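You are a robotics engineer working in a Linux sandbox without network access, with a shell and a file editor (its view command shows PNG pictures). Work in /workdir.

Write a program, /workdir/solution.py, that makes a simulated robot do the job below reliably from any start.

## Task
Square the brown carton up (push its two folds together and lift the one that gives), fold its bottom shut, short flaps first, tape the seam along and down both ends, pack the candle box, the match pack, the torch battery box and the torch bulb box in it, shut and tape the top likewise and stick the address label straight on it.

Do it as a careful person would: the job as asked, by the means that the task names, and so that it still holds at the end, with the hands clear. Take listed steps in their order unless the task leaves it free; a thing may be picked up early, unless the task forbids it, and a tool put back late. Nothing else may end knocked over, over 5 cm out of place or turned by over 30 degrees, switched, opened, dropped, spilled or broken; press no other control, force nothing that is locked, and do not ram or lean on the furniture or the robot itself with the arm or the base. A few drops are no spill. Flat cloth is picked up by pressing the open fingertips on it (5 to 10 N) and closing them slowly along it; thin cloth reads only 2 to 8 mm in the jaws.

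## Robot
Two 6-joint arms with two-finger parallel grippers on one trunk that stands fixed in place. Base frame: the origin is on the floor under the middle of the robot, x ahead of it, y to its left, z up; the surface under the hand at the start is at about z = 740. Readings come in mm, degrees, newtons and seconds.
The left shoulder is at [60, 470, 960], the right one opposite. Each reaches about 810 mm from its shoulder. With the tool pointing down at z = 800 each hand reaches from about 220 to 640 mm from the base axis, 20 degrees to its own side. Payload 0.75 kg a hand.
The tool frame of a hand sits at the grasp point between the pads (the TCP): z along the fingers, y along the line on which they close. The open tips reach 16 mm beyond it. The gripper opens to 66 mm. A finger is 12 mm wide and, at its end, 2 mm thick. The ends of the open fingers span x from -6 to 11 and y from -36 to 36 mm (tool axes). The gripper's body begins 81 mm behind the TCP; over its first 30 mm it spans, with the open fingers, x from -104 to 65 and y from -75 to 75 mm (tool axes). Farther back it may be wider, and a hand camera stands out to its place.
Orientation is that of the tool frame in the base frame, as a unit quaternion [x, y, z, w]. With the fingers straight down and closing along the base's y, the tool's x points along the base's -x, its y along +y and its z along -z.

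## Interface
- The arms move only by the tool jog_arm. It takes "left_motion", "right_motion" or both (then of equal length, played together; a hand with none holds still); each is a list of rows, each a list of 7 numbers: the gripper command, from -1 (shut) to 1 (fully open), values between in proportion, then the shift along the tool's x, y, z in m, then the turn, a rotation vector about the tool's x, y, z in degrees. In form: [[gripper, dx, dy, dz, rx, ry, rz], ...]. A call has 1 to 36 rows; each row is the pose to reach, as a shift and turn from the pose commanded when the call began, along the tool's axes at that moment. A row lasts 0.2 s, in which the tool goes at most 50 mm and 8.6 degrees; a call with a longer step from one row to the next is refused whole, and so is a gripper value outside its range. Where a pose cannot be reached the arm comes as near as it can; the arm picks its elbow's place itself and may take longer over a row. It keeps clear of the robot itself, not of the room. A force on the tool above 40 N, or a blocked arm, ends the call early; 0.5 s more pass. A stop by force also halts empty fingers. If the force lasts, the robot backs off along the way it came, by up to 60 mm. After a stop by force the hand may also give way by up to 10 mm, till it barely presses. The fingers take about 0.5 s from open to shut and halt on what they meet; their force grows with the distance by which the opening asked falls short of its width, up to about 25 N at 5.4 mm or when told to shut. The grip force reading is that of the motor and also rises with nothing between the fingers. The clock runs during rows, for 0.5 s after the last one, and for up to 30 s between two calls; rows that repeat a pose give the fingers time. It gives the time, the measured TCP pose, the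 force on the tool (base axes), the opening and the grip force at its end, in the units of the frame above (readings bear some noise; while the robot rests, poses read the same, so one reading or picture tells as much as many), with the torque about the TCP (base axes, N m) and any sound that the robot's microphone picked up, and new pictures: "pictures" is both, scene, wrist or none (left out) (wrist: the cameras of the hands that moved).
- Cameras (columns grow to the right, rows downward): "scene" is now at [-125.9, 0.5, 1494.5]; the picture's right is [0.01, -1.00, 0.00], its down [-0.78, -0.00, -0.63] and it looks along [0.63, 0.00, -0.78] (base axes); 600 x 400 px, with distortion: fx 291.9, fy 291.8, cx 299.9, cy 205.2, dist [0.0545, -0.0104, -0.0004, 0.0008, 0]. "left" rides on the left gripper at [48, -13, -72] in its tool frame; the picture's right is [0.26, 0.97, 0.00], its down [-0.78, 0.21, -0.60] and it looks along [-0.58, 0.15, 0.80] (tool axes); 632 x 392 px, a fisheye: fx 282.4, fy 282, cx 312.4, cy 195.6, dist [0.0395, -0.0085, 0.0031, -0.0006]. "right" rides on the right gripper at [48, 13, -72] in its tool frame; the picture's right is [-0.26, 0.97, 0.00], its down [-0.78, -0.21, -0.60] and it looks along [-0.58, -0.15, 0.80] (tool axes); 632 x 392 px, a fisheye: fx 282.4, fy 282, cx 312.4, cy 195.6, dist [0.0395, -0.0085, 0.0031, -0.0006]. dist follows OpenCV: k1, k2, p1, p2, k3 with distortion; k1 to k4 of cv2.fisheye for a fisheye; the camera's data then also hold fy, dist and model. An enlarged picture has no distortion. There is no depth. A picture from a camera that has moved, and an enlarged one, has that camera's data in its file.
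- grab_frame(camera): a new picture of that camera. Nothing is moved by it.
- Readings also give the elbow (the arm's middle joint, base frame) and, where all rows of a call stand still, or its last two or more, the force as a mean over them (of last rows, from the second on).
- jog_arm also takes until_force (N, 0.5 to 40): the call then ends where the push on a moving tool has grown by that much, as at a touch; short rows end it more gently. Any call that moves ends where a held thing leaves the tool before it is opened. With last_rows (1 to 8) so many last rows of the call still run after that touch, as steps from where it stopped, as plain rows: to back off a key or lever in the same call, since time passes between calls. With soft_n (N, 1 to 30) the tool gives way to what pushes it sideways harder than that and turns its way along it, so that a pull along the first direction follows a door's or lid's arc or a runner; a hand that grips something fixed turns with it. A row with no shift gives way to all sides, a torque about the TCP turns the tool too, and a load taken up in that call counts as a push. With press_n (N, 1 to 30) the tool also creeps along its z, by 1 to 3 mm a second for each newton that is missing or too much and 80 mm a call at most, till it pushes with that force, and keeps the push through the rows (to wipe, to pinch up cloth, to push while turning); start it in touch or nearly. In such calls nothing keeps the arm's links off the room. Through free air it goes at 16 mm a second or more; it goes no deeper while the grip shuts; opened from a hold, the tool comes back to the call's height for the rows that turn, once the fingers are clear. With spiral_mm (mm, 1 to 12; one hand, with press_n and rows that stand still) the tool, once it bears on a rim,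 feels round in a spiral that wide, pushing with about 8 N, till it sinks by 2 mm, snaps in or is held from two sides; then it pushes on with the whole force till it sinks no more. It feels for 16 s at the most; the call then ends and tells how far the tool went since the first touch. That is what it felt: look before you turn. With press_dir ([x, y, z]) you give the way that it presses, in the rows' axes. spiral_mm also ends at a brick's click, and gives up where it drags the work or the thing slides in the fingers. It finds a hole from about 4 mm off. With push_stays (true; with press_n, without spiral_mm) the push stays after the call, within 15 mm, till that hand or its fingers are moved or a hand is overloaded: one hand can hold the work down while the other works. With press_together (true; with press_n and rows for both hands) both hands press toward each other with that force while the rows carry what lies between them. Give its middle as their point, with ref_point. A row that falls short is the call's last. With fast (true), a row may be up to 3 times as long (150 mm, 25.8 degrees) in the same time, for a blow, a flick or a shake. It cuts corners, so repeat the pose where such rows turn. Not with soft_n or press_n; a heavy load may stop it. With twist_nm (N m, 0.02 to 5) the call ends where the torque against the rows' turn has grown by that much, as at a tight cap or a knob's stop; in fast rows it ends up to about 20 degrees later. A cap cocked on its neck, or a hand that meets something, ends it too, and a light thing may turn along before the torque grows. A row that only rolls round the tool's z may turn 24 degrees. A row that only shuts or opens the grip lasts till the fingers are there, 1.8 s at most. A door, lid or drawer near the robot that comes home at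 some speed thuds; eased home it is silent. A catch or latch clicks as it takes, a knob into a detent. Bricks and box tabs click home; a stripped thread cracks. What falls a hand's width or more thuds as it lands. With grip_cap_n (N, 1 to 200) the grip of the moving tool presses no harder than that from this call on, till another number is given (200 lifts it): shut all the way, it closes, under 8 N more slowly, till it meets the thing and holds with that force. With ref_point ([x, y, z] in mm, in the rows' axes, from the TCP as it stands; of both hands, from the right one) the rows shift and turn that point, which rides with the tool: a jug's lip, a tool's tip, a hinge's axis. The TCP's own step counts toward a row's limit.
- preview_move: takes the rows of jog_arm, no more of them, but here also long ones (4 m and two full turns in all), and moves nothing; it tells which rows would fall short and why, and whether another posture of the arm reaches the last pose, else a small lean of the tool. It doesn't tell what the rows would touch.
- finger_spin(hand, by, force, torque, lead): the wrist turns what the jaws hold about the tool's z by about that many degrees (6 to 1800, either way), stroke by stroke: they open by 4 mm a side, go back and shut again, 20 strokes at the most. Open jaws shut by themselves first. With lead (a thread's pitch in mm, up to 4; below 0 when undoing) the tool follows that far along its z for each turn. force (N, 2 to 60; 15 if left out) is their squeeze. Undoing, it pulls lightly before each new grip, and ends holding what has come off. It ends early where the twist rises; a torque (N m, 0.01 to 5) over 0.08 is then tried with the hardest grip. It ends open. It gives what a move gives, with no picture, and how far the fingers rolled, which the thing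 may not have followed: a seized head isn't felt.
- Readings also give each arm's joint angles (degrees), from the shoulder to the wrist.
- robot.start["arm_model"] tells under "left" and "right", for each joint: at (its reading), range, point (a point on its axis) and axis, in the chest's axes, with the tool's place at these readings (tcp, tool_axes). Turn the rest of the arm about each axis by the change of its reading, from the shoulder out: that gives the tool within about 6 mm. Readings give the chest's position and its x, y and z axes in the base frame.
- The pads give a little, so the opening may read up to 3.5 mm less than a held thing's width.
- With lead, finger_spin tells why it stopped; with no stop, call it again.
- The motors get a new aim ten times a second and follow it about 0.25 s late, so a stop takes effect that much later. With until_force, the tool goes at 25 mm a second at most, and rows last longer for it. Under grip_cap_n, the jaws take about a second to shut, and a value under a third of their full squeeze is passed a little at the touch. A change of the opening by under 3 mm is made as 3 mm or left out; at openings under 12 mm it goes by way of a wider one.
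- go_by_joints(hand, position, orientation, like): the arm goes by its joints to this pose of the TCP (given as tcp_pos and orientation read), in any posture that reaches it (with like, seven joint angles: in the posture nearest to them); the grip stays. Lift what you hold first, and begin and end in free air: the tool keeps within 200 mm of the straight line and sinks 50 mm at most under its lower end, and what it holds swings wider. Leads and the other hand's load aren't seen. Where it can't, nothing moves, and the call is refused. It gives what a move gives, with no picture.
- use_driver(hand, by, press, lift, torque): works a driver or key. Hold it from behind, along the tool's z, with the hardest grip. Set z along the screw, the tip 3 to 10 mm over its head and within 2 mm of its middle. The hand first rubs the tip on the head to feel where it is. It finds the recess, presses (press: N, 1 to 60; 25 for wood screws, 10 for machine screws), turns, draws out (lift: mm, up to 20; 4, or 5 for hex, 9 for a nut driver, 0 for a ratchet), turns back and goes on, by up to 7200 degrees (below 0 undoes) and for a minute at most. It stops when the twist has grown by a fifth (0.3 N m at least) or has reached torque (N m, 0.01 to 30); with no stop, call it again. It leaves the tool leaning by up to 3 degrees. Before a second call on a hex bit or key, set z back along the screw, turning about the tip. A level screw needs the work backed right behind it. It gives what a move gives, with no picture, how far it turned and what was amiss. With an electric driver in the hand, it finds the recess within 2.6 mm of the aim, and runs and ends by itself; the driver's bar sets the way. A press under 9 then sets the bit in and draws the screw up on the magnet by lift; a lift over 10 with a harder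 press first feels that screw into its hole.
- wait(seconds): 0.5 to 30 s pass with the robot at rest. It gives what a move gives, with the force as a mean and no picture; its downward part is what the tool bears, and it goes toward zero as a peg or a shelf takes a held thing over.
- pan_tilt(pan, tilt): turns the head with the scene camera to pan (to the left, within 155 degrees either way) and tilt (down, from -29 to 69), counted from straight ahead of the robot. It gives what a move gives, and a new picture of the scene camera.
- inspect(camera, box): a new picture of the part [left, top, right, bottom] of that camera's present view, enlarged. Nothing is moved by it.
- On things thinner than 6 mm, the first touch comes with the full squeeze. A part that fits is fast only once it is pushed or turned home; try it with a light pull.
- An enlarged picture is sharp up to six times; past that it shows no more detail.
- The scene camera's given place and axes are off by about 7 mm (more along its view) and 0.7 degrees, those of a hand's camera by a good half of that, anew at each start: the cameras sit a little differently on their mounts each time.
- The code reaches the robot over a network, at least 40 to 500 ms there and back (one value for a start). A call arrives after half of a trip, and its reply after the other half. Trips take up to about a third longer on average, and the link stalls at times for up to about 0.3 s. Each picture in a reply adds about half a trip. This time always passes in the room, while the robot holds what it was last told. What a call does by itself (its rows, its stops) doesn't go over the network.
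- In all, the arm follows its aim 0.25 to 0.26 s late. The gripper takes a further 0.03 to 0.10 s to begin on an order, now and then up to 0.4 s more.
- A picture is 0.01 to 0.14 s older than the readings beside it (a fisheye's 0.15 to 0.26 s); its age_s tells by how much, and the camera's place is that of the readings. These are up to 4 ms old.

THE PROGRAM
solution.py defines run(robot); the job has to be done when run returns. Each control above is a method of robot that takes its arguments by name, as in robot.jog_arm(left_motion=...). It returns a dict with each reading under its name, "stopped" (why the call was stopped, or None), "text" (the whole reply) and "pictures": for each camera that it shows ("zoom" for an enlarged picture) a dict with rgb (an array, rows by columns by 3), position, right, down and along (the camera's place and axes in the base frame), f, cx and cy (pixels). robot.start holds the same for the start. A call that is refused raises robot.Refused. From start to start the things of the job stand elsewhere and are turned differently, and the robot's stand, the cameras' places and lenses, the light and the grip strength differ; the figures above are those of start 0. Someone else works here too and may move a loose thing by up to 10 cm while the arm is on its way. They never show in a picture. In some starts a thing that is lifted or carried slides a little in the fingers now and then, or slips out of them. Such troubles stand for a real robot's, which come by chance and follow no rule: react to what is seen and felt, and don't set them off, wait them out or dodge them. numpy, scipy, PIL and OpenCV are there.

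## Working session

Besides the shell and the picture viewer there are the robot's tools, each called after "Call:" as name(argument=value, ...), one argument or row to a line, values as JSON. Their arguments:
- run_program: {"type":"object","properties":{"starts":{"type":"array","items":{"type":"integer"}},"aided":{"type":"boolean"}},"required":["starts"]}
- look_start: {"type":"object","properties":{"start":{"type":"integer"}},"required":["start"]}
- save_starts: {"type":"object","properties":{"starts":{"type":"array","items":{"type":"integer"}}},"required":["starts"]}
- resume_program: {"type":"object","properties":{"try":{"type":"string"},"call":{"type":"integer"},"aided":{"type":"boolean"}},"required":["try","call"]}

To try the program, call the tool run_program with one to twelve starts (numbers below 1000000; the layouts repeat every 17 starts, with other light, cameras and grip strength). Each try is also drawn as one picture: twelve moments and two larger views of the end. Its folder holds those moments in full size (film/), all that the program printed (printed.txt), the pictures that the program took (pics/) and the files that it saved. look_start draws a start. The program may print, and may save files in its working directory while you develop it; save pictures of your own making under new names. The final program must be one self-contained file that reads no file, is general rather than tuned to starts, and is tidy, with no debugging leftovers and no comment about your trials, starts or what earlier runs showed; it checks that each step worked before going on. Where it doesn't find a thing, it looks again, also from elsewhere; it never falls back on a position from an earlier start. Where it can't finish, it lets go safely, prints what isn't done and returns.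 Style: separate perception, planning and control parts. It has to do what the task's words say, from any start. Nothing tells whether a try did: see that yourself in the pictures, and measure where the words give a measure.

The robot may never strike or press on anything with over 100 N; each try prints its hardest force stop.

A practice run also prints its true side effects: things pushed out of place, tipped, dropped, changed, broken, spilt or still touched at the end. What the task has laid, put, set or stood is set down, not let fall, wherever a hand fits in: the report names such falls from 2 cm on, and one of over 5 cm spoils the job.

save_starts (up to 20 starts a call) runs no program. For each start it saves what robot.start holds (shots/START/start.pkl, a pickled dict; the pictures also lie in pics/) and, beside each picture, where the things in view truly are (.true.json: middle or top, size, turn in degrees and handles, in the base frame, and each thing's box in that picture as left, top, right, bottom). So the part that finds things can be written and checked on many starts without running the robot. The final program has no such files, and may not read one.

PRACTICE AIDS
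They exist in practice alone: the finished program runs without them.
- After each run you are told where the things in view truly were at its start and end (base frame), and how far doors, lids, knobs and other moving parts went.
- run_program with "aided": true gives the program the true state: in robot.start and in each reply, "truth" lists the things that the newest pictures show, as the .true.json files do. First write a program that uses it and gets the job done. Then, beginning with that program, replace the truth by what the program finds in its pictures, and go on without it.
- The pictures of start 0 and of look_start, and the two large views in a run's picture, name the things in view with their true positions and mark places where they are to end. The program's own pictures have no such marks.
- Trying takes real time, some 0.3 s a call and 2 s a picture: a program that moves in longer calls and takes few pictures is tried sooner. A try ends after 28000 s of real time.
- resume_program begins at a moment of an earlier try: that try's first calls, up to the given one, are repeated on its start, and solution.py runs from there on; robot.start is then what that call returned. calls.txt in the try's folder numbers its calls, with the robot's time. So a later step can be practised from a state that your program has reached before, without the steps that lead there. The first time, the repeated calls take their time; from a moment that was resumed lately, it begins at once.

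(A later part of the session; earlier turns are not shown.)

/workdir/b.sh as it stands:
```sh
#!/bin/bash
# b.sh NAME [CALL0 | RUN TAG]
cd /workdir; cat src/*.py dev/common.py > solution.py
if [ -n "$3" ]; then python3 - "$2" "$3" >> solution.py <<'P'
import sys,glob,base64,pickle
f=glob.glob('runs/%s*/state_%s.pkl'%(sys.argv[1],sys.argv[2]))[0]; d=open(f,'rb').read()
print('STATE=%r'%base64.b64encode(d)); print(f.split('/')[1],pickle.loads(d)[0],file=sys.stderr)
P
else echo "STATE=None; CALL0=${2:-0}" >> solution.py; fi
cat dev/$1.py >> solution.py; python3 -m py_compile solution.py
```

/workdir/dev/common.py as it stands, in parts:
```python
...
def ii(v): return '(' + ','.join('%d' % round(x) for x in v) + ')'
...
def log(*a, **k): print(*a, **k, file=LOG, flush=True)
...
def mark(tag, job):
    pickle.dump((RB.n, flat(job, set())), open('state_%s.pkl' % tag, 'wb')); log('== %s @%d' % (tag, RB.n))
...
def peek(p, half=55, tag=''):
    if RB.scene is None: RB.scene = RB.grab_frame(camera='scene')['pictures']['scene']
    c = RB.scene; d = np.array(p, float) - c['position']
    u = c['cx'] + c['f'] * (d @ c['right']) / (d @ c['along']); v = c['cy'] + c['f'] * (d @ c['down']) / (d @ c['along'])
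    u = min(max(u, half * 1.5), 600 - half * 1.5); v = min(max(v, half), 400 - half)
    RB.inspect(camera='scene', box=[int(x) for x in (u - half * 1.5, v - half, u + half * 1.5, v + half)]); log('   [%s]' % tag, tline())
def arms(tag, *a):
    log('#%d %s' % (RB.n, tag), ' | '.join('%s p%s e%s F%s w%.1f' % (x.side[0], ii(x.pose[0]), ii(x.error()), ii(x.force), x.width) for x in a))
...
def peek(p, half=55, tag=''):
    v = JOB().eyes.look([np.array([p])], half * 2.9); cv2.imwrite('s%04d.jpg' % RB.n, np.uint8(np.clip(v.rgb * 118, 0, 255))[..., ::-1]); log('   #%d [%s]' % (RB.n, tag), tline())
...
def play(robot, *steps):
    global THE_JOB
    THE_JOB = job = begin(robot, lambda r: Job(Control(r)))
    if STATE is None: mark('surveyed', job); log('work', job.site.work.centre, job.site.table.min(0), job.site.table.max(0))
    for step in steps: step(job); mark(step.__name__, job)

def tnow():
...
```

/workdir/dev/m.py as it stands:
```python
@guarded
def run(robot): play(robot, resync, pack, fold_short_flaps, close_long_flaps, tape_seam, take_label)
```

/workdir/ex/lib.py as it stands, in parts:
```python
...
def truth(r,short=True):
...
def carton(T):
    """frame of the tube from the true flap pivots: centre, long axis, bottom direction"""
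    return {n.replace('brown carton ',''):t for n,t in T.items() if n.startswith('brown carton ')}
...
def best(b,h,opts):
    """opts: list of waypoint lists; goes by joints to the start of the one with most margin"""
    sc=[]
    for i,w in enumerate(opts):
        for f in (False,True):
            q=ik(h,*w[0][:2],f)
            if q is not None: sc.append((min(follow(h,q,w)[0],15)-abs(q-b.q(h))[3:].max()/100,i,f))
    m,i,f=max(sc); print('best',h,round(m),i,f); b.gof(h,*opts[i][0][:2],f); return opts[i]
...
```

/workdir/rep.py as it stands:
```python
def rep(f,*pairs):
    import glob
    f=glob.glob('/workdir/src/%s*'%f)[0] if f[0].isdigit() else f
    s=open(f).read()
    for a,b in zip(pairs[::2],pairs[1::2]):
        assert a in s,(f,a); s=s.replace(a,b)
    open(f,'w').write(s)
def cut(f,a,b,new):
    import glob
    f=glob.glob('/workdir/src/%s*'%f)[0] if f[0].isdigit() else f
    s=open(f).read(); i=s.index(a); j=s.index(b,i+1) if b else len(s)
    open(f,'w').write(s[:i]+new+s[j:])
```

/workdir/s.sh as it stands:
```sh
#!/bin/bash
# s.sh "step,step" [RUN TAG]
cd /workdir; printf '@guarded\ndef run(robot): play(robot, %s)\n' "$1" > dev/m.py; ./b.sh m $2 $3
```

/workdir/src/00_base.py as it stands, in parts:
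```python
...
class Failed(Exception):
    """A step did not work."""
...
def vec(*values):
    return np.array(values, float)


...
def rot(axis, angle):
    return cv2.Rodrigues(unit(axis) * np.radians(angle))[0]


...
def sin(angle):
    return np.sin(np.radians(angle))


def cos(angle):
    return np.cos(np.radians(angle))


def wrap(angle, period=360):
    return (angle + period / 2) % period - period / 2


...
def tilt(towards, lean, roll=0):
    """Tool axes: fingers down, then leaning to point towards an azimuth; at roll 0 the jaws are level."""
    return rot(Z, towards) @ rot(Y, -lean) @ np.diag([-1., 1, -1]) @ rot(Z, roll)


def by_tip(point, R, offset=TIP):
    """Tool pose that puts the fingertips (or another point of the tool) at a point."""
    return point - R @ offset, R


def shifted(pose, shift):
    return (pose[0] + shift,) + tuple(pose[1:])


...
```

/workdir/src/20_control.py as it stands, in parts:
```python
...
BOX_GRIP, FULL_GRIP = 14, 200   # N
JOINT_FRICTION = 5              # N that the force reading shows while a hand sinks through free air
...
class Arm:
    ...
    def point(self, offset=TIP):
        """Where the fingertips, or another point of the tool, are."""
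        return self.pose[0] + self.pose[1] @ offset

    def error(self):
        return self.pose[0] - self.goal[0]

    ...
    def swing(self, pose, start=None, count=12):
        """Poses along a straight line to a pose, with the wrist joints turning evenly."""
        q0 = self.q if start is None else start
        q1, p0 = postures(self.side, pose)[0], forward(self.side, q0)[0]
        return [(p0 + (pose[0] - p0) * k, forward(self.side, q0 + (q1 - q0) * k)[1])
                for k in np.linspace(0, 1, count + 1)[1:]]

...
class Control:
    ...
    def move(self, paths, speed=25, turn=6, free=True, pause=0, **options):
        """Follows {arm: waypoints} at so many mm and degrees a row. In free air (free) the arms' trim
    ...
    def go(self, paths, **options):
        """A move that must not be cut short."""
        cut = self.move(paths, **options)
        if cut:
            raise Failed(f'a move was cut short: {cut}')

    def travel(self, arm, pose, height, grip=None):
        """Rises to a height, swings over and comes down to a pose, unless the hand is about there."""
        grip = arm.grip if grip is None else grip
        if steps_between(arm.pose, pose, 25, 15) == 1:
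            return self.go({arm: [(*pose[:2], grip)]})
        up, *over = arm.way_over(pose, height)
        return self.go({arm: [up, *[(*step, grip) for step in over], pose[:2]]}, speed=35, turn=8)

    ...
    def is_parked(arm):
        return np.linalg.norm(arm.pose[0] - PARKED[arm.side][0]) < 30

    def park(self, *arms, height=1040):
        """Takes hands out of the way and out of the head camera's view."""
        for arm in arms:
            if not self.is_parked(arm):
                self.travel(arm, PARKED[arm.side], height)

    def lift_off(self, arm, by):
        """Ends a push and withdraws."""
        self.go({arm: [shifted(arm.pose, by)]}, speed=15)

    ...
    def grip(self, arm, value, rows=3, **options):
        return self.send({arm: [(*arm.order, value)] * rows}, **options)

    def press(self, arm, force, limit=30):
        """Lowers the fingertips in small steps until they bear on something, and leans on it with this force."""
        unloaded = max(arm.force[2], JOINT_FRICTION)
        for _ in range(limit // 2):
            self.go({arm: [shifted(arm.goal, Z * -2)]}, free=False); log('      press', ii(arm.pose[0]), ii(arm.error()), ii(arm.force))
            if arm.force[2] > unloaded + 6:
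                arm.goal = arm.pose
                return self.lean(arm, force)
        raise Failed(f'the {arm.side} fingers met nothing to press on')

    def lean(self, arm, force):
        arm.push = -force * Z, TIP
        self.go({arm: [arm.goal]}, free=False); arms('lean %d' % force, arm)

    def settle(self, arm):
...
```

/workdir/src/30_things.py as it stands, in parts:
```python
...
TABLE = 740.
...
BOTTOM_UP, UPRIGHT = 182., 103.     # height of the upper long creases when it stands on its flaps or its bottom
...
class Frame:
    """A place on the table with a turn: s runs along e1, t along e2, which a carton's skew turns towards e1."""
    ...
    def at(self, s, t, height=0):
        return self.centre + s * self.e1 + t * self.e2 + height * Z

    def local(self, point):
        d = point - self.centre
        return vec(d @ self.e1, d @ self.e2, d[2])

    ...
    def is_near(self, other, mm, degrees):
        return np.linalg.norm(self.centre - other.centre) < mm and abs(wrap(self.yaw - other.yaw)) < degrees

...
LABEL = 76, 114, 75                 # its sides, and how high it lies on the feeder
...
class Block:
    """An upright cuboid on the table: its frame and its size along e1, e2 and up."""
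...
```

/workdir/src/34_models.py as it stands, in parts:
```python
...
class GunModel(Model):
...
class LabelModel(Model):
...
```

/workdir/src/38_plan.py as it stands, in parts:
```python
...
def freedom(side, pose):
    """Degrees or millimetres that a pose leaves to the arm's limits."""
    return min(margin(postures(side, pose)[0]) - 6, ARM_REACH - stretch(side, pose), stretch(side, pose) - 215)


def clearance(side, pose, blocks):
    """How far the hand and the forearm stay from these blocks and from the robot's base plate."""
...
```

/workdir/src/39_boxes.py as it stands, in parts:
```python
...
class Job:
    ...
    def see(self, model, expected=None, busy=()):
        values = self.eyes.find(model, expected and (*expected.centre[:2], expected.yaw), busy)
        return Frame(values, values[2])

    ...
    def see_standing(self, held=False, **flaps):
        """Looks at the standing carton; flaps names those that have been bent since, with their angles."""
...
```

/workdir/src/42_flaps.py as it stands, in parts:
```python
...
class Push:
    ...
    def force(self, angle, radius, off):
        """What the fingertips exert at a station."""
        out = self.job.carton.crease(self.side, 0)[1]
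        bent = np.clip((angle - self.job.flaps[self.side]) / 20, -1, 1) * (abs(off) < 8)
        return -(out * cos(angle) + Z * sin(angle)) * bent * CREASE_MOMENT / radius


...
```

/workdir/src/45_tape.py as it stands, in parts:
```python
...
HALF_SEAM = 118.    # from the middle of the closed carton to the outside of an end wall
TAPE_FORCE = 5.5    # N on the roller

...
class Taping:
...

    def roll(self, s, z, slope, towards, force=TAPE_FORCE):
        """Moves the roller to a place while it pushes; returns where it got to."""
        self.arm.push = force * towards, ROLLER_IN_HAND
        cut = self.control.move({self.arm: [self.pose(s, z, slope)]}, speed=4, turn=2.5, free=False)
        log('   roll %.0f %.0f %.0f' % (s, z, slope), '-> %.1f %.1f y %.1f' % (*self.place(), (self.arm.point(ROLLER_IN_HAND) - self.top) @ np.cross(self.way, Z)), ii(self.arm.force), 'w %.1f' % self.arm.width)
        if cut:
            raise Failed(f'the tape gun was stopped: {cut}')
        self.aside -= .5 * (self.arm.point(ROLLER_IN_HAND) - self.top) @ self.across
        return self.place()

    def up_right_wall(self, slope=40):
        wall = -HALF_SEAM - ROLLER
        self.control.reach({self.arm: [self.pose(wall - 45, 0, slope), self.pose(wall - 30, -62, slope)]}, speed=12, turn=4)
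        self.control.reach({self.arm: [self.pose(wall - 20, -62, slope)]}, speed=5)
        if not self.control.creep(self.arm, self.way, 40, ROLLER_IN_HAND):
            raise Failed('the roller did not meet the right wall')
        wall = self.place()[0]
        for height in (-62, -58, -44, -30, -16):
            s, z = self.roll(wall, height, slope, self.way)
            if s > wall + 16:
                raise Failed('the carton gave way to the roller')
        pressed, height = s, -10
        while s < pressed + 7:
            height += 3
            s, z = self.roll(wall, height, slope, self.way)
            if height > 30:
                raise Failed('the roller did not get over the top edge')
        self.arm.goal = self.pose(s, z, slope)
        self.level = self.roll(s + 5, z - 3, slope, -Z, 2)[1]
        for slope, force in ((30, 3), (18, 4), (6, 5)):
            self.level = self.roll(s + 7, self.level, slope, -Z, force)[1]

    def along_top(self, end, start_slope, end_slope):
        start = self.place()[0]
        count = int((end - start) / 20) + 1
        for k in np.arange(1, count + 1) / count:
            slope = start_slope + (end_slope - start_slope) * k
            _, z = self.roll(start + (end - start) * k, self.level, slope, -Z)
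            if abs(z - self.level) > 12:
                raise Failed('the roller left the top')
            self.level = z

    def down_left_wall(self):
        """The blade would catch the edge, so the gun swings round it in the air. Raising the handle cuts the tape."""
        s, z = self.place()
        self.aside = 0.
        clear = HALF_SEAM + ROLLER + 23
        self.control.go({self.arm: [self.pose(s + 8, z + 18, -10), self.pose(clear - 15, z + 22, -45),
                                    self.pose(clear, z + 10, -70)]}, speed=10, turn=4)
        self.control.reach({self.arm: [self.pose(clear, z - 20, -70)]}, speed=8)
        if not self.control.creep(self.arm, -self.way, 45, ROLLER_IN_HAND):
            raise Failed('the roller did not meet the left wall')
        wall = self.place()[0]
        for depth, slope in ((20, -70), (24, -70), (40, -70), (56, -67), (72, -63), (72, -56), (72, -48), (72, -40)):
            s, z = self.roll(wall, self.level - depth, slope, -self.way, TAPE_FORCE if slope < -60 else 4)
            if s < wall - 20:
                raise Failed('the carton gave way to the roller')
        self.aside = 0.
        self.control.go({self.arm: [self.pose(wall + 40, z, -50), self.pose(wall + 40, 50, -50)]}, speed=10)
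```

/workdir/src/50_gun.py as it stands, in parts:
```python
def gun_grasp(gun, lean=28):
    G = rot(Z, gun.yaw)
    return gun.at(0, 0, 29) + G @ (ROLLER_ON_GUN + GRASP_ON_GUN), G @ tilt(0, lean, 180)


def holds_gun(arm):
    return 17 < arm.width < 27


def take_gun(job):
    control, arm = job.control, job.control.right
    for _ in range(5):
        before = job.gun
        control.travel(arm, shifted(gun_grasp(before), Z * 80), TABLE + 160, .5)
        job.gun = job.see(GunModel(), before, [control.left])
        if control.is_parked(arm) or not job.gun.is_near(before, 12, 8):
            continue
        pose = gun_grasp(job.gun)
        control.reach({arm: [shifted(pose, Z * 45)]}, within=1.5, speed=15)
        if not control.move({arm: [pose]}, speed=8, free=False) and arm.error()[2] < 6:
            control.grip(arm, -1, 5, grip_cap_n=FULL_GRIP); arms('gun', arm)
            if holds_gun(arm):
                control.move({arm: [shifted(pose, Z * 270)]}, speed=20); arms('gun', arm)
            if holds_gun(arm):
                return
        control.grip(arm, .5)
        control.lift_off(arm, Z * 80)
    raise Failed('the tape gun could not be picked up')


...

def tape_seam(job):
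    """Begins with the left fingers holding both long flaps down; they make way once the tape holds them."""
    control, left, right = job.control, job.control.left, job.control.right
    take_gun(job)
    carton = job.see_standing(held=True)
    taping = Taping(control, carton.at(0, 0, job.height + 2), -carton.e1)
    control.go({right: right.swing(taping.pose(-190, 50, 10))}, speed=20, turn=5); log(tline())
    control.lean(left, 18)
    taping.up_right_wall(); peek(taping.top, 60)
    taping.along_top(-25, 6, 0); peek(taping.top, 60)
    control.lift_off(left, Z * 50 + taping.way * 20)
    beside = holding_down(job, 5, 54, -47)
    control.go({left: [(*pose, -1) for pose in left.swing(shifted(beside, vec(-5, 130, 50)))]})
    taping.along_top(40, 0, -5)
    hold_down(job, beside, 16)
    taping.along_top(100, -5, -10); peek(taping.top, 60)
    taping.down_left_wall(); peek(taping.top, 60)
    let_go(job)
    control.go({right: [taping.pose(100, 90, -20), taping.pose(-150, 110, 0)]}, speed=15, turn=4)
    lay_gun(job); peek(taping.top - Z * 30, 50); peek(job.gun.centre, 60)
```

```bash
cd /workdir
cat > src/55_label.py <<'E'


# -------------------------------------------------------------- steps: label

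LABEL_HELD = -40        # the fingertips' place along the label, whose first 23 mm stand out over the feeder


class LabelGrasp:
    """The left jaws above and below the near end of a label; the hand dips towards it and may be turned aside."""

    def __init__(self, turn, dip):
        self.turn, self.dip = turn, dip

    def pose(self, label, height, back=0, nose_up=0):
        R = rot(label.e1, nose_up) @ tilt(label.yaw + 90 + self.turn, 90 - self.dip, -90)
        return by_tip(label.at(0, LABEL_HELD - back, height), R)


def label_spot(carton):
    """The label lies along the carton, as the leaflet shows it."""
    return Frame(carton.at(0, 28), carton.yaw - 90)


def plan_label_grasp(label, carton):
    def merit(grasp):
        taking = [grasp.pose(label, LABEL[2], back) for back in (0, 45)]
        reach = min(freedom('left', pose) for pose in (*taking, grasp.pose(label_spot(carton), UPRIGHT + 60, 0, 10)))
        room = min(clearance('left', pose, [Block(carton, (240, 170, UPRIGHT + 5))]) for pose in taking)
        return min(3 * reach, room, 15) - abs(grasp.turn) / 10 - grasp.dip / 10

    return max((LabelGrasp(*choice) for choice in product((0, -5, -10, -15, -20), (20, 27, 34))), key=merit)


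def take_label(job):
    control, arm = job.control, job.control.left
    control.park(arm)
    job.label = job.see(LabelModel(), job.label)
    for _ in range(4):
        before, grasp = job.label, plan_label_grasp(job.label, job.carton); log('grasp', grasp.turn, grasp.dip)
        control.travel(arm, grasp.pose(before, LABEL[2], 45), TABLE + 240, .2)
        job.label = job.see(LabelModel(), before)
        if control.is_parked(arm) or not job.label.is_near(before, 10, 6):
            continue
        control.reach({arm: [grasp.pose(job.label, LABEL[2], 45)]}, within=1.5)
        control.move({arm: [grasp.pose(job.label, LABEL[2])]}, speed=8, free=False, pause=1)
        control.grip(arm, -1, 5, grip_cap_n=FULL_GRIP); arms('shut', arm); peek(job.label.at(0, 0, 75), 35)
        control.go({arm: [grasp.pose(job.label, LABEL[2] + up, back) for up, back in ((10, 3), (30, 15), (60, 40), (150, 50))]},
                   speed=8, free=False); arms('up', arm); peek(arm.point() + job.label.e2 * 40, 35); tlabel(job)
        job.label_grasp = grasp
        return
    raise Failed('the label could not be taken')


def pressing_label(job, s):
    return by_tip(label_spot(job.carton).at(0, s, job.height + 2), tilt(job.carton.yaw + 180, 20))


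def lay_label(job):
    control, left, right, grasp = job.control, job.control.left, job.control.right, job.label_grasp
    spot, top = label_spot(job.see_standing(held=True)), job.height + 2
    control.travel(left, grasp.pose(spot, top + 75, -9, 10), TABLE + 230)
    control.reach({left: [grasp.pose(spot, top + 75, -9, 10)]}, within=1.5); peek(spot.at(0, 0, top + 30), 35); tlabel(job)
    for angle in (25, 17, 9, 0):
        control.go({left: [grasp.pose(spot, top + 4 + 97 * sin(angle), 97 * (cos(angle) - 1), .55 * angle - 4)]}, speed=5, free=False)
        arms('lay', left); peek(spot.at(0, 0, top + 10), 35); tlabel(job)
    control.travel(right, shifted(pressing_label(job, 20), Z * 40), TABLE + 220, .6)
    control.reach({right: [shifted(pressing_label(job, 20), Z * 16)]})
    control.press(right, 10); peek(spot.at(0, 0, top + 10), 35); tlabel(job)
    control.go({left: [(*shifted(left.goal, Z * 3), -.75)]}, free=False, pause=4); arms('open', left); peek(spot.at(0, 0, top + 10), 35); tlabel(job)
    control.go({left: [shifted(left.goal, spot.e2 * -40)]}, free=False, speed=5); arms('out', left); peek(spot.at(0, 0, top + 10), 35); tlabel(job)
    control.lift_off(left, Z * 50 - spot.e2 * 30)
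    control.park(left)
    for s in (-15, -45, 45):
        control.lift_off(right, Z * 25); peek(spot.at(0, 0, top + 10), 35); tlabel(job)
        control.reach({right: [shifted(pressing_label(job, s), Z * up) for up in (25, 12)]})
        control.press(right, 10)
    control.lift_off(right, Z * 60)
    control.park(right); peek(spot.at(0, 0, top + 10), 35); tlabel(job)
E
cat >> dev/common.py <<'E'

def tlabel(job):
    t = RB.truth.get('address label'); log('   label', t and (ii(job.carton.local(vec(*t['centre']))), round(wrap(t['yaw'] - job.carton.yaw + 90, 180), 1), t['tilt'], t.get('foot_top_z')), RB.truth.get('label feeder', {}).get('centre'))
E
python3 - <<'E'
from rep import *
cut('20','    def press(self','    def lean(self','''    def press(self, arm, force, limit=30):
        """Lowers the fingertips in small steps until they bear on something, and leans on it with this force."""
        unloaded, lag = max(arm.force[2], JOINT_FRICTION), 0
        for _ in range(limit // 2 + 4):
            before = arm.point()[2]
            self.go({arm: [shifted(arm.goal, Z * -2)]}, free=False)
            lag = max(0, lag + 1.75 - (before - arm.point()[2]))
            if lag > 6 or arm.force[2] > unloaded + 6:
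                log('      press', _, '%.1f' % lag, ii(arm.point()), ii(arm.error()), ii(arm.force))
                arm.goal = arm.pose
                return self.lean(arm, force)
        raise Failed(f'the {arm.side} fingers met nothing to press on')

''')
rep('45','TAPE_FORCE = 5.5    # N on the roller','WALL_FORCE, TOP_FORCE = 5.5, 10     # N on the roller',
 'force=TAPE_FORCE','force=WALL_FORCE','TAPE_FORCE if slope','WALL_FORCE if slope',
 '((30, 3), (18, 4), (6, 5))','((30, 3), (18, 5), (6, 8))','self.level, slope, -Z)\n            if abs','self.level, slope, -Z, TOP_FORCE)\n            if abs')
cut('50','def take_gun','def tape_seam','''def grip_gun(job):
    """Closes the right jaws on the gun's handle unless it has been moved meanwhile; returns whether they hold it."""
    control, arm, before = job.control, job.control.right, job.gun
    control.travel(arm, shifted(gun_grasp(before), Z * 80), TABLE + 160, .5)
    job.gun = job.see(GunModel(), before, [control.left])
    if control.is_parked(arm) or not job.gun.is_near(before, 12, 8):
        return False
    pose = gun_grasp(job.gun)
    control.reach({arm: [shifted(pose, Z * 45)]}, within=1.5, speed=15)
    if not control.move({arm: [pose]}, speed=8, free=False) and arm.error()[2] < 6:
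        control.grip(arm, -1, 5, grip_cap_n=FULL_GRIP); arms('gun', arm)
    return holds_gun(arm)


def release_gun(job):
    job.control.grip(job.control.right, .6)
    job.control.lift_off(job.control.right, Z * 80)


def take_gun(job):
    arm = job.control.right
    for _ in range(5):
        if grip_gun(job):
            job.control.move({arm: [shifted(gun_grasp(job.gun), Z * 270)]}, speed=20); arms('gun', arm)
            if holds_gun(arm):
                return
        release_gun(job)
    raise Failed('the tape gun could not be picked up')


def lay_gun(job):
    """Lays the gun down where it was taken from; it shifts in the jaws, so it may have to be slid back there."""
    control, arm, home = job.control, job.control.right, job.gun
    control.move({arm: arm.swing(shifted(gun_grasp(home, 40), Z * 230))}, speed=20, turn=5)
    control.reach({arm: [shifted(gun_grasp(home, 40), Z * 70)]}, speed=15)
    control.move({arm: [shifted(gun_grasp(home, 36), Z * 30), shifted(gun_grasp(home), Z * 3)]},
                 speed=5, turn=2, free=False, pause=2)
    for _ in range(3):
        release_gun(job)
        job.gun = job.see(GunModel(), home, [control.left])
        if job.gun.is_near(home, 16, 10):
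            break
        if grip_gun(job):
            control.move({arm: [shifted(gun_grasp(home), Z * 2)]}, speed=5, turn=2, free=False, pause=2)
    control.park(arm)


''')
E
./s.sh "tape_seam, take_label, lay_label" 097 close_long_flaps
```

```text
097_start7 721
```

Call:
resume_program(
  try="097_start7",
  call=721,
  aided=true,
)

```text
start 7: the program ran to its end; ended at 1505 s after 4 calls; force stops 6, the hardest at 54 N; side effects: gp carton front top is still touched; picture: runs/098_start7/film.png
truly, at the start (base frame, mm): brown carton middle [330.0, -265.0, 742.0], turned -90.0 degrees; candle box middle [289.0, 45.0, 758.0], turned -2.0 degrees; brown carton inside top [285.0, -265.0, 823.0], turned -90.0 degrees; match pack middle [525.0, -58.0, 755.0], turned 92.0 degrees; torch battery box middle [397.0, 58.0, 755.0], turned -83.0 degrees; torch bulb box middle [463.0, 220.0, 757.0], turned -5.0 degrees; address label middle [541.0, 89.0, 815.0], turned -95.0 degrees; brown carton left wall middle [330.0, -230.0, 748.0], turned to 2.0 degrees (shut 90.0, open 0.0); brown carton left top flap middle [417.0, -231.0, 748.0], turned to 0.0 degrees (shut 90.0, open 0.0); brown carton left bottom flap middle [243.0, -230.0, 748.0], turned to 0.0 degrees (shut 90.0, open 0.0); brown carton front top flap middle [421.0, -266.0, 742.0], turned to 0.0 degrees (shut 90.0, open 0.0); brown carton front bottom flap middle [238.0, -265.0, 742.0], turned to 0.0 degrees (shut 90.0, open 0.0); label feeder middle [566.0, 87.0, 777.0], turned -95.0 degrees; brown carton back wall middle [328.0, -425.0, 751.0], turned to 178.0 degrees (shut 90.0, open 0.0); brown carton back top flap middle [420.0, -426.0, 751.0], turned to 0.0 degrees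 (shut 90.0, open 0.0); brown carton back bottom flap middle [237.0, -425.0, 751.0], turned to 0.0 degrees (shut 90.0, open 0.0)
truly, at the end (base frame, mm): brown carton middle [441.0, -145.0, 792.0], turned -50.0 degrees; candle box middle [397.0, -222.0, 764.0], turned -50.0 degrees; brown carton inside top [378.0, -197.0, 748.0], turned -50.0 degrees; match pack middle [356.0, -229.0, 796.0], turned 132.0 degrees; torch battery box middle [280.0, 94.0, 755.0], turned -22.0 degrees; torch bulb box middle [361.0, -178.0, 763.0], turned -48.0 degrees; address label middle [541.0, 89.0, 815.0], turned -95.0 degrees; brown carton right wall middle [455.0, -289.0, 792.0], turned to 87.9 degrees (shut 90.0, open 0.0); brown carton front top flap middle [446.0, -140.0, 883.0], turned to -9.4 degrees (shut 90.0, open 0.0); brown carton left top flap middle [306.0, -110.0, 880.0], turned to 1.2 degrees (shut 90.0, open 0.0); brown carton right bottom flap middle [428.0, -258.0, 745.0], turned to 89.7 degrees (shut 90.0, open 0.0); brown carton right top flap middle [452.0, -286.0, 880.0], turned to 5.8 degrees (shut 90.0, open 0.0); brown carton left wall middle [305.0, -109.0, 792.0], turned to 87.9 degrees (shut 90.0, open 0.0); brown carton left bottom flap middle [332.0, -140.0, 745.0], turned to 89.7 degrees (shut 90.0, open 0.0); brown carton front bottom flap middle [410.0, -171.0, 742.0], turned to 90.0 degrees (shut 90.0, open 0.0); brown carton back bottom flap middle [350.0, -227.0, 742.0], turned to 90.0 degrees (shut 90.0, open 0.0)
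truly, parts that move: brown carton left wall turns from 90 (shut) to 0 (open) degrees: 2 at the start, 2 to 88 on the way, 87.9 at the end; brown carton left top flap turns from 90 (shut) to 0 (open) degrees: 0 at the start, -1.8 to 13.4 on the way, 1.2 at the end; brown carton left bottom flap turns from 90 (shut) to 0 (open) degrees: 0 at the start, 0 to 89.9 on the way, 89.7 at the end; brown carton front top flap turns from 90 (shut) to 0 (open) degrees: 0 at the start, -51.4 to 2.5 on the way, -9.4 at the end; brown carton front bottom flap turns from 90 (shut) to 0 (open) degrees: 0 at the start, 0 to 90.2 on the way, 90 at the end; brown carton back wall turns from 90 (shut) to 0 (open) degrees: 178 at the start, 92 to 178 on the way, 92.1 at the end; brown carton back top flap turns from 90 (shut) to 0 (open) degrees: 0 at the start, -41.7 to 0 on the way, -41.2 at the end; brown carton back bottom flap turns from 90 (shut) to 0 (open) degrees: 0 at the start, 0 to 90.2 on the way, 90 at the end
```

```bash
cd /workdir && cat > all.sh <<'E'
#!/bin/bash
cd /workdir; ./s.sh "clear_work_place, square_up, stand_up, lock_tube, fold_short_flaps, close_long_flaps, tape_seam, turn_over, flare, pack, fold_short_flaps, close_long_flaps, tape_seam, take_label, lay_label"
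E
chmod +x all.sh && python3 - <<'E'
from rep import *
rep('dev/common.py',"for step in steps: step(job); mark(step.__name__, job)","""for step in steps:
        step(job); mark(step.__name__ + ('2' if not job.site.boxes and step.__name__ in ('fold_short_flaps', 'close_long_flaps', 'tape_seam') else ''), job)""")
E
./all.sh
```

```text
(no output)
```

Call:
run_program(
  starts=[7,2,10,11],
  aided=true,
)

```text
start 7: the program ran to its end; ended at 374 s after 195 calls; force stops 0; side effects: none; picture: runs/099_start7/film.png
truly, at the start (base frame, mm): brown carton middle [330.0, -265.0, 742.0], turned -90.0 degrees; candle box middle [289.0, 45.0, 758.0], turned -2.0 degrees; brown carton inside top [285.0, -265.0, 823.0], turned -90.0 degrees; match pack middle [525.0, -58.0, 755.0], turned 92.0 degrees; torch battery box middle [397.0, 58.0, 755.0], turned -83.0 degrees; torch bulb box middle [463.0, 220.0, 757.0], turned -5.0 degrees; address label middle [541.0, 89.0, 815.0], turned -95.0 degrees; brown carton left wall middle [330.0, -230.0, 748.0], turned to 2.0 degrees (shut 90.0, open 0.0); brown carton left top flap middle [417.0, -231.0, 748.0], turned to 0.0 degrees (shut 90.0, open 0.0); brown carton left bottom flap middle [243.0, -230.0, 748.0], turned to 0.0 degrees (shut 90.0, open 0.0); brown carton front top flap middle [421.0, -266.0, 742.0], turned to 0.0 degrees (shut 90.0, open 0.0); brown carton front bottom flap middle [238.0, -265.0, 742.0], turned to 0.0 degrees (shut 90.0, open 0.0); label feeder middle [566.0, 87.0, 777.0], turned -95.0 degrees; brown carton back wall middle [328.0, -425.0, 751.0], turned to 178.0 degrees (shut 90.0, open 0.0); brown carton back top flap middle [420.0, -426.0, 751.0], turned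 to 0.0 degrees (shut 90.0, open 0.0); brown carton back bottom flap middle [237.0, -425.0, 751.0], turned to 0.0 degrees (shut 90.0, open 0.0)
truly, at the end (base frame, mm): brown carton middle [357.0, -233.0, 742.0], turned -103.0 degrees; candle box middle [302.0, 342.0, 758.0], turned 92.0 degrees; brown carton inside top [314.0, -223.0, 823.0], turned -103.0 degrees; match pack middle [437.0, 320.0, 755.0], turned -81.0 degrees; torch battery box middle [397.0, 58.0, 755.0], turned -83.0 degrees; torch bulb box middle [463.0, 220.0, 757.0], turned -5.0 degrees; address label middle [541.0, 89.0, 815.0], turned -95.0 degrees; brown carton back wall middle [320.0, -389.0, 751.0], turned to 178.0 degrees (shut 90.0, open 0.0); brown carton left wall middle [365.0, -199.0, 748.0], turned to 2.0 degrees (shut 90.0, open 0.0); brown carton back top flap middle [409.0, -410.0, 751.0], turned to 0.0 degrees (shut 90.0, open 0.0); brown carton back bottom flap middle [231.0, -368.0, 751.0], turned to 0.0 degrees (shut 90.0, open 0.0); brown carton front top flap middle [446.0, -254.0, 742.0], turned to 0.0 degrees (shut 90.0, open 0.0); brown carton front bottom flap middle [268.0, -212.0, 742.0], turned to 0.0 degrees (shut 90.0, open 0.0); brown carton left top flap middle [450.0, -219.0, 748.0], turned to 0.0 degrees (shut 90.0, open 0.0); brown carton left bottom flap middle [280.0, -179.0, 748.0], turned to 0.0 degrees (shut 90.0, open 0.0); red tape gun middle [442.0, -627.0, 769.0], turned -6.0 degrees
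truly, parts that move: brown carton left wall turns from 90 (shut) to 0 (open) degrees: 2 at the start, 2 to 2 on the way, 2 at the end; brown carton left top flap turns from 90 (shut) to 0 (open) degrees: 0 at the start, 0 to 0 on the way, 0 at the end; brown carton left bottom flap turns from 90 (shut) to 0 (open) degrees: 0 at the start, 0 to 0 on the way, 0 at the end; brown carton front top flap turns from 90 (shut) to 0 (open) degrees: 0 at the start, 0 to 0 on the way, 0 at the end; brown carton front bottom flap turns from 90 (shut) to 0 (open) degrees: 0 at the start, 0 to 0 on the way, 0 at the end; brown carton back wall turns from 90 (shut) to 0 (open) degrees: 178 at the start, 178 to 178 on the way, 178 at the end; brown carton back top flap turns from 90 (shut) to 0 (open) degrees: 0 at the start, 0 to 0 on the way, 0 at the end; brown carton back bottom flap turns from 90 (shut) to 0 (open) degrees: 0 at the start, 0 to 0 on the way, 0 at the end

start 2: the program ran to its end; ended at 522 s after 289 calls; force stops 0; side effects: gp carton back is still touched; gp carton front bottom is still touched; gp carton back bottom is still touched; picture: runs/099_start2/film.png
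truly, at the start (base frame, mm): brown carton middle [360.0, -188.0, 742.0], turned -84.0 degrees; candle box middle [331.0, 35.0, 758.0], turned -82.0 degrees; brown carton inside top [316.0, -192.0, 823.0], turned -84.0 degrees; match pack middle [423.0, 274.0, 755.0], turned 151.0 degrees; torch battery box middle [394.0, 131.0, 755.0], turned -91.0 degrees; torch bulb box middle [554.0, -69.0, 757.0], turned -68.0 degrees; address label middle [573.0, 160.0, 815.0], turned -67.0 degrees; brown carton back wall middle [377.0, -347.0, 751.0], turned to 178.0 degrees (shut 90.0, open 0.0); brown carton back bottom flap middle [286.0, -356.0, 751.0], turned to 0.0 degrees (shut 90.0, open 0.0); brown carton left wall middle [357.0, -153.0, 748.0], turned to 2.0 degrees (shut 90.0, open 0.0); brown carton back top flap middle [467.0, -338.0, 751.0], turned to 0.0 degrees (shut 90.0, open 0.0); brown carton front bottom flap middle [270.0, -197.0, 742.0], turned to 0.0 degrees (shut 90.0, open 0.0); brown carton left bottom flap middle [270.0, -162.0, 748.0], turned to 0.0 degrees (shut 90.0, open 0.0); brown carton front top flap middle [451.0, -178.0, 742.0], turned to 0.0 degrees (shut 90.0, open 0.0); brown carton left top flap middle [444.0, -144.0, 748.0], turned to 0.0 degrees (shut 90.0, open 0.0); label feeder middle [596.0, 170.0, 777.0], turned -67.0 degrees
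truly, at the end (base frame, mm): brown carton middle [301.0, -266.0, 868.0], turned -39.0 degrees; candle box middle [325.0, 380.0, 758.0], turned 101.0 degrees; brown carton inside top [353.0, -204.0, 914.0], turned -39.0 degrees; match pack middle [423.0, 274.0, 755.0], turned 151.0 degrees; torch battery box middle [394.0, 131.0, 755.0], turned -91.0 degrees; torch bulb box middle [290.0, 62.0, 757.0], turned -22.0 degrees; address label middle [573.0, 160.0, 815.0], turned -67.0 degrees; brown carton front bottom flap middle [327.0, -236.0, 919.0], turned to 90.3 degrees (shut 90.0, open 0.0); brown carton back bottom flap middle [399.0, -158.0, 959.0], turned to 23.1 degrees (shut 90.0, open 0.0); brown carton back wall middle [410.0, -144.0, 871.0], turned to 92.4 degrees (shut 90.0, open 0.0); brown carton left bottom flap middle [295.0, -159.0, 916.0], turned to 90.1 degrees (shut 90.0, open 0.0); brown carton right bottom flap middle [415.0, -253.0, 912.0], turned to 96.1 degrees (shut 90.0, open 0.0); brown carton left wall middle [266.0, -131.0, 870.0], turned to 87.6 degrees (shut 90.0, open 0.0); brown carton right wall middle [446.0, -279.0, 870.0], turned to 87.6 degrees (shut 90.0, open 0.0); brown carton back top flap middle [412.0, -142.0, 780.0], turned to -1.1 degrees (shut 90.0, open 0.0); brown carton front top flap middle [310.0, -256.0, 779.0], turned to 17.0 degrees (shut 90.0, open 0.0)
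truly, parts that move: brown carton back wall turns from 90 (shut) to 0 (open) degrees: 178 at the start, 45 to 178 on the way, 92.4 at the end; brown carton back bottom flap turns from 90 (shut) to 0 (open) degrees: 0 at the start, -8.3 to 49.2 on the way, 23.1 at the end; brown carton left wall turns from 90 (shut) to 0 (open) degrees: 2 at the start, 2 to 135 on the way, 87.6 at the end; brown carton back top flap turns from 90 (shut) to 0 (open) degrees: 0 at the start, -7.2 to 3.6 on the way, -1.1 at the end; brown carton front bottom flap turns from 90 (shut) to 0 (open) degrees: 0 at the start, -5.2 to 90.3 on the way, 90.3 at the end; brown carton left bottom flap turns from 90 (shut) to 0 (open) degrees: 0 at the start, 0 to 158.9 on the way, 90.1 at the end; brown carton front top flap turns from 90 (shut) to 0 (open) degrees: 0 at the start, 0 to 18.2 on the way, 17 at the end; brown carton left top flap turns from 90 (shut) to 0 (open) degrees: 0 at the start, 0 to 0 on the way, 0 at the end

start 10: the program ran to its end; ended at 532 s after 342 calls; force stops 0; side effects: gp gun is still touched; picture: runs/099_start10/film.png
truly, at the start (base frame, mm): brown carton middle [394.0, -195.0, 742.0], turned -96.0 degrees; candle box middle [416.0, 52.0, 758.0], turned -49.0 degrees; brown carton inside top [349.0, -190.0, 823.0], turned -96.0 degrees; match pack middle [328.0, 184.0, 755.0], turned 82.0 degrees; torch battery box middle [498.0, 296.0, 755.0], turned -171.0 degrees; torch bulb box middle [551.0, 32.0, 757.0], turned 94.0 degrees; address label middle [558.0, 154.0, 815.0], turned -82.0 degrees; brown carton left bottom flap middle [311.0, -151.0, 748.0], turned to 0.0 degrees (shut 90.0, open 0.0); brown carton front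 bottom flap middle [303.0, -185.0, 742.0], turned to 0.0 degrees (shut 90.0, open 0.0); brown carton left wall middle [398.0, -160.0, 748.0], turned to 2.0 degrees (shut 90.0, open 0.0); label feeder middle [584.0, 158.0, 777.0], turned -82.0 degrees; brown carton left top flap middle [484.0, -170.0, 748.0], turned to 0.0 degrees (shut 90.0, open 0.0); brown carton back bottom flap middle [285.0, -344.0, 751.0], turned to 0.0 degrees (shut 90.0, open 0.0); brown carton front top flap middle [484.0, -205.0, 742.0], turned to 0.0 degrees (shut 90.0, open 0.0); brown carton back wall middle [376.0, -354.0, 751.0], turned to 178.0 degrees (shut 90.0, open 0.0)
truly, at the end (base frame, mm): brown carton middle [308.0, -253.0, 871.0], turned -42.0 degrees; candle box middle [325.0, 377.0, 758.0], turned 100.0 degrees; brown carton inside top [362.0, -192.0, 916.0], turned -42.0 degrees; match pack middle [328.0, 184.0, 755.0], turned 82.0 degrees; torch battery box middle [498.0, 296.0, 755.0], turned -171.0 degrees; torch bulb box middle [551.0, 32.0, 757.0], turned 94.0 degrees; address label middle [558.0, 154.0, 815.0], turned -82.0 degrees; red tape gun middle [406.0, -225.0, 1074.0], turned 129.0 degrees; brown carton back bottom flap middle [391.0, -163.0, 922.0], turned to 90.6 degrees (shut 90.0, open 0.0); brown carton back wall middle [419.0, -133.0, 871.0], turned to 90.8 degrees (shut 90.0, open 0.0); brown carton left bottom flap middle [306.0, -142.0, 915.0], turned to 93.9 degrees (shut 90.0, open 0.0); brown carton left wall middle [276.0, -115.0, 871.0], turned to 89.2 degrees (shut 90.0, open 0.0); brown carton front bottom flap middle [335.0, -223.0, 922.0], turned to 90.5 degrees (shut 90.0, open 0.0); brown carton right bottom flap middle [420.0, -244.0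, 914.0], turned to 95.7 degrees (shut 90.0, open 0.0); brown carton back top flap middle [417.0, -135.0, 780.0], turned to 3.8 degrees (shut 90.0, open 0.0); brown carton left top flap middle [276.0, -115.0, 784.0], turned to 0.0 degrees (shut 90.0, open 0.0)
truly, parts that move: brown carton left bottom flap turns from 90 (shut) to 0 (open) degrees: 0 at the start, 0 to 154.6 on the way, 93.9 at the end; brown carton front bottom flap turns from 90 (shut) to 0 (open) degrees: 0 at the start, -5.5 to 90.5 on the way, 90.5 at the end; brown carton left wall turns from 90 (shut) to 0 (open) degrees: 2 at the start, 2 to 135 on the way, 89.2 at the end; brown carton left top flap turns from 90 (shut) to 0 (open) degrees: 0 at the start, 0 to 0 on the way, 0 at the end; brown carton back bottom flap turns from 90 (shut) to 0 (open) degrees: 0 at the start, -8.2 to 90.6 on the way, 90.6 at the end; brown carton front top flap turns from 90 (shut) to 0 (open) degrees: 0 at the start, 0 to 11.4 on the way, 8.2 at the end; brown carton back wall turns from 90 (shut) to 0 (open) degrees: 178 at the start, 45 to 178 on the way, 90.8 at the end; brown carton back top flap turns from 90 (shut) to 0 (open) degrees: 0 at the start, -0.6 to 3.8 on the way, 3.8 at the end

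start 11: the program ran to its end; ended at 827 s after 492 calls; force stops 0; side effects: gp carton back is still touched; gp carton back bottom is still touched; gp gun is still touched; picture: runs/099_start11/film.png
truly, at the start (base frame, mm): brown carton middle [311.0, -217.0, 742.0], turned -70.0 degrees; candle box middle [426.0, 0.0, 758.0], turned -2.0 degrees; brown carton inside top [269.0, -232.0, 823.0], turned -70.0 degrees; match pack middle [312.0, 136.0, 755.0], turned 105.0 degrees; torch battery box middle [340.0, 227.0, 755.0], turned 75.0 degrees; torch bulb box middle [577.0, -56.0, 757.0], turned 115.0 degrees; address label middle [440.0, 162.0, 815.0], turned -94.0 degrees; brown carton back top flap middle [451.0, -337.0, 751.0], turned to 0.0 degrees (shut 90.0, open 0.0); brown carton back wall middle [365.0, -367.0, 751.0], turned to 178.0 degrees (shut 90.0, open 0.0); brown carton back bottom flap middle [279.0, -398.0, 751.0], turned to 0.0 degrees (shut 90.0, open 0.0); red tape gun middle [462.0, -585.0, 769.0], turned 13.0 degrees; brown carton front top flap middle [397.0, -186.0, 742.0], turned to 0.0 degrees (shut 90.0, open 0.0); brown carton left top flap middle [382.0, -154.0, 748.0], turned to 0.0 degrees (shut 90.0, open 0.0); brown carton left wall middle [300.0, -184.0, 748.0], turned to 2.0 degrees (shut 90.0, open 0.0); brown carton front bottom flap middle [225.0, -247.0, 742.0], turned to 0.0 degrees (shut 90.0, open 0.0); label feeder middle [466.0, 160.0, 777.0], turned -94.0 degrees
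truly, at the end (base frame, mm): brown carton middle [310.0, -212.0, 871.0], turned -45.0 degrees; candle box middle [428.0, 319.0, 758.0], turned 68.0 degrees; brown carton inside top [369.0, -154.0, 916.0], turned -45.0 degrees; match pack middle [287.0, 320.0, 755.0], turned -94.0 degrees; torch battery box middle [340.0, 227.0, 755.0], turned 75.0 degrees; torch bulb box middle [276.0, 80.0, 757.0], turned 157.0 degrees; address label middle [440.0, 162.0, 815.0], turned -94.0 degrees; brown carton back bottom flap middle [403.0, -130.0, 922.0], turned to 90.4 degrees (shut 90.0, open 0.0); red tape gun middle [179.0, -49.0, 921.0], turned -88.0 degrees; brown carton back wall middle [432.0, -102.0, 871.0], turned to 92.4 degrees (shut 90.0, open 0.0); brown carton front bottom flap middle [334.0, -189.0, 946.0], turned to 53.3 degrees (shut 90.0, open 0.0); brown carton left bottom flap middle [316.0, -103.0, 918.0], turned to 90.9 degrees (shut 90.0, open 0.0); brown carton left wall middle [289.0, -73.0, 871.0], turned to 87.6 degrees (shut 90.0, open 0.0); brown carton back top flap middle [431.0, -102.0, 780.0], turned to 0.7 degrees (shut 90.0, open 0.0); brown carton left top flap middle [289.0, -73.0, 784.0], turned to 0.0 degrees (shut 90.0, open 0.0); brown carton front top flap middle [310.0, -212.0, 780.0], turned to -0.0 degrees (shut 90.0, open 0.0)
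truly, parts that move: brown carton back top flap turns from 90 (shut) to 0 (open) degrees: 0 at the start, -2 to 6.3 on the way, 0.7 at the end; brown carton back wall turns from 90 (shut) to 0 (open) degrees: 178 at the start, 45 to 178 on the way, 92.4 at the end; brown carton back bottom flap turns from 90 (shut) to 0 (open) degrees: 0 at the start, -10.2 to 90.5 on the way, 90.4 at the end; brown carton front top flap turns from 90 (shut) to 0 (open) degrees: 0 at the start, -0.7 to 8.3 on the way, -0 at the end; brown carton left top flap turns from 90 (shut) to 0 (open) degrees: 0 at the start, 0 to 0 on the way, 0 at the end; brown carton left wall turns from 90 (shut) to 0 (open) degrees: 2 at the start, 2 to 135 on the way, 87.6 at the end; brown carton front bottom flap turns from 90 (shut) to 0 (open) degrees: 0 at the start, -5.8 to 90.4 on the way, 53.3 at the end; brown carton left bottom flap turns from 90 (shut) to 0 (open) degrees: 0 at the start, 0 to 155.8 on the way, 90.9 at the end
```

```bash
cd /workdir; sed -n '/== clear_work/,$p' runs/099_start7/log.txt | cut -c1-170 | head -40; tail -3 runs/099_start7/log.txt
```

```text
== clear_work_place @105
   #108 see carton (330,-268,-90,2,0) q0.93 0.01 | bw=178; carton (330,-265,742) y-90 t0; lw=2; gun (442,-627,769) y-6 t0
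   #110 see carton (330,-268,-89,2,0) q0.89 0.01 | bw=178; carton (330,-265,742) y-90 t0; lw=2; gun (442,-627,769) y-6 t0
      press 4 2.4 (331,-350,755) (1,-2,3) (-4,-3,20)
#118 lean 6 r p(329,-351,772) e(0,0,0) F(1,2,8) w0.0
#119 dragged r p(353,-322,772) e(-1,-5,0) F(-6,-5,7) w0.0
   #121 see carton (372,-244,-102,2,0) q0.92 0.01 | bw=178; carton (372,-241,742) y-103 t0; lw=2; gun (442,-627,769) y-6 t0
   #123 see carton (372,-244,-102,2,0) q0.92 0.01 | bw=178; carton (372,-241,742) y-103 t0; lw=2; gun (442,-627,769) y-6 t0
      press 3 2.7 (355,-324,756) (0,-1,2) (-3,-1,14)
#130 lean 6 r p(354,-325,772) e(0,0,0) F(1,1,10) w0.0
#131 dragged r p(336,-317,772) e(-1,-2,0) F(8,3,-4) w0.0
   #133 see carton (358,-238,-102,2,0) q0.92 0.01 | bw=178; carton (358,-235,742) y-103 t0; lw=2; gun (442,-627,769) y-6 t0
   #135 see carton (358,-238,-102,2,0) q0.92 0.01 | bw=178; carton (358,-235,742) y-103 t0; lw=2; gun (442,-627,769) y-6 t0
      press 4 2.5 (342,-316,755) (1,0,3) (-4,-1,20)
#143 lean 6 r p(340,-317,772) e(0,0,0) F(0,0,11) w0.0
#144 dragged r p(340,-317,772) e(3,-3,0) F(9,2,3) w0.0
   #146 see carton (358,-238,-102,2,0) q0.93 0.01 | bw=178; carton (358,-235,742) y-103 t0; lw=2; gun (442,-627,769) y-6 t0
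   #148 see carton (358,-238,-102,2,0) q0.93 0.01 | bw=178; carton (358,-235,742) y-103 t0; lw=2; gun (442,-627,769) y-6 t0
      press 3 2.4 (341,-318,755) (0,-2,1) (-3,-2,15)
#155 lean 6 r p(339,-319,771) e(0,0,0) F(-1,0,10) w0.0
#156 dragged r p(339,-319,772) e(3,-2,0) F(8,1,2) w0.0
   #158 see carton (358,-237,-102,2,0) q0.91 0.01 | bw=178; carton (358,-234,742) y-103 t0; lw=2; gun (442,-627,769) y-6 t0
   #160 see carton (358,-237,-102,2,0) q0.92 0.01 | bw=178; carton (358,-234,742) y-103 t0; lw=2; gun (442,-627,769) y-6 t0
      press 3 2.3 (344,-316,755) (3,-1,1) (-3,0,12)
#167 lean 6 r p(342,-317,771) e(0,0,0) F(-6,-2,13) w0.0
#168 dragged r p(342,-317,771) e(3,-2,0) F(2,-1,9) w0.0
   #170 see carton (358,-237,-102,2,0) q0.91 0.01 | bw=178; carton (358,-234,742) y-103 t0; lw=2; gun (442,-627,769) y-6 t0
   #172 see carton (358,-237,-102,2,0) q0.91 0.01 | bw=178; carton (358,-234,742) y-103 t0; lw=2; gun (442,-627,769) y-6 t0
      press 3 2.2 (339,-315,755) (-2,0,1) (-5,-3,16)
#179 lean 6 r p(338,-316,771) e(0,0,0) F(1,0,12) w0.0
#180 dragged r p(338,-316,772) e(3,-2,0) F(7,1,4) w0.0
   #182 see carton (358,-236,-102,2,0) q0.93 0.01 | bw=178; carton (358,-233,742) y-103 t0; lw=2; gun (442,-627,769) y-6 t0
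   #184 see carton (358,-236,-102,2,0) q0.92 0.01 | bw=178; carton (358,-233,742) y-103 t0; lw=2; gun (442,-627,769) y-6 t0
      press 5 3.5 (342,-313,755) (0,1,5) (-4,-3,20)
#193 lean 6 r p(340,-314,772) e(0,0,0) F(0,0,8) w0.0
#194 dragged r p(337,-314,772) e(1,-2,0) F(7,2,-4) w0.0
label)
                    ~~~~^^^^^^^^^^^^^^^^^^^^^^^^^^^^^^^^^^^^^^^^^^^^^^^^^^^^^^^^^^^^^^^^^^^^^^^^^^^^^^^^^^^^^^^^^^^^^^^^^^^^^^^^^^^^^^^^^^^^^^^^^^^^^^^^^^^^^^^^^^^^^^^^^^
  File "solution.py", line 2043, in play
    step(job); mark(step.__name__ + ('2' if not job.site.boxes and step.__name__ in ('fold_short_flaps', 'close_long_flaps', 'tape_seam') else ''), job)
    raise Failed('the flat carton could not be slid into place')
<run_path>.Failed: the flat carton could not be slid into place
```

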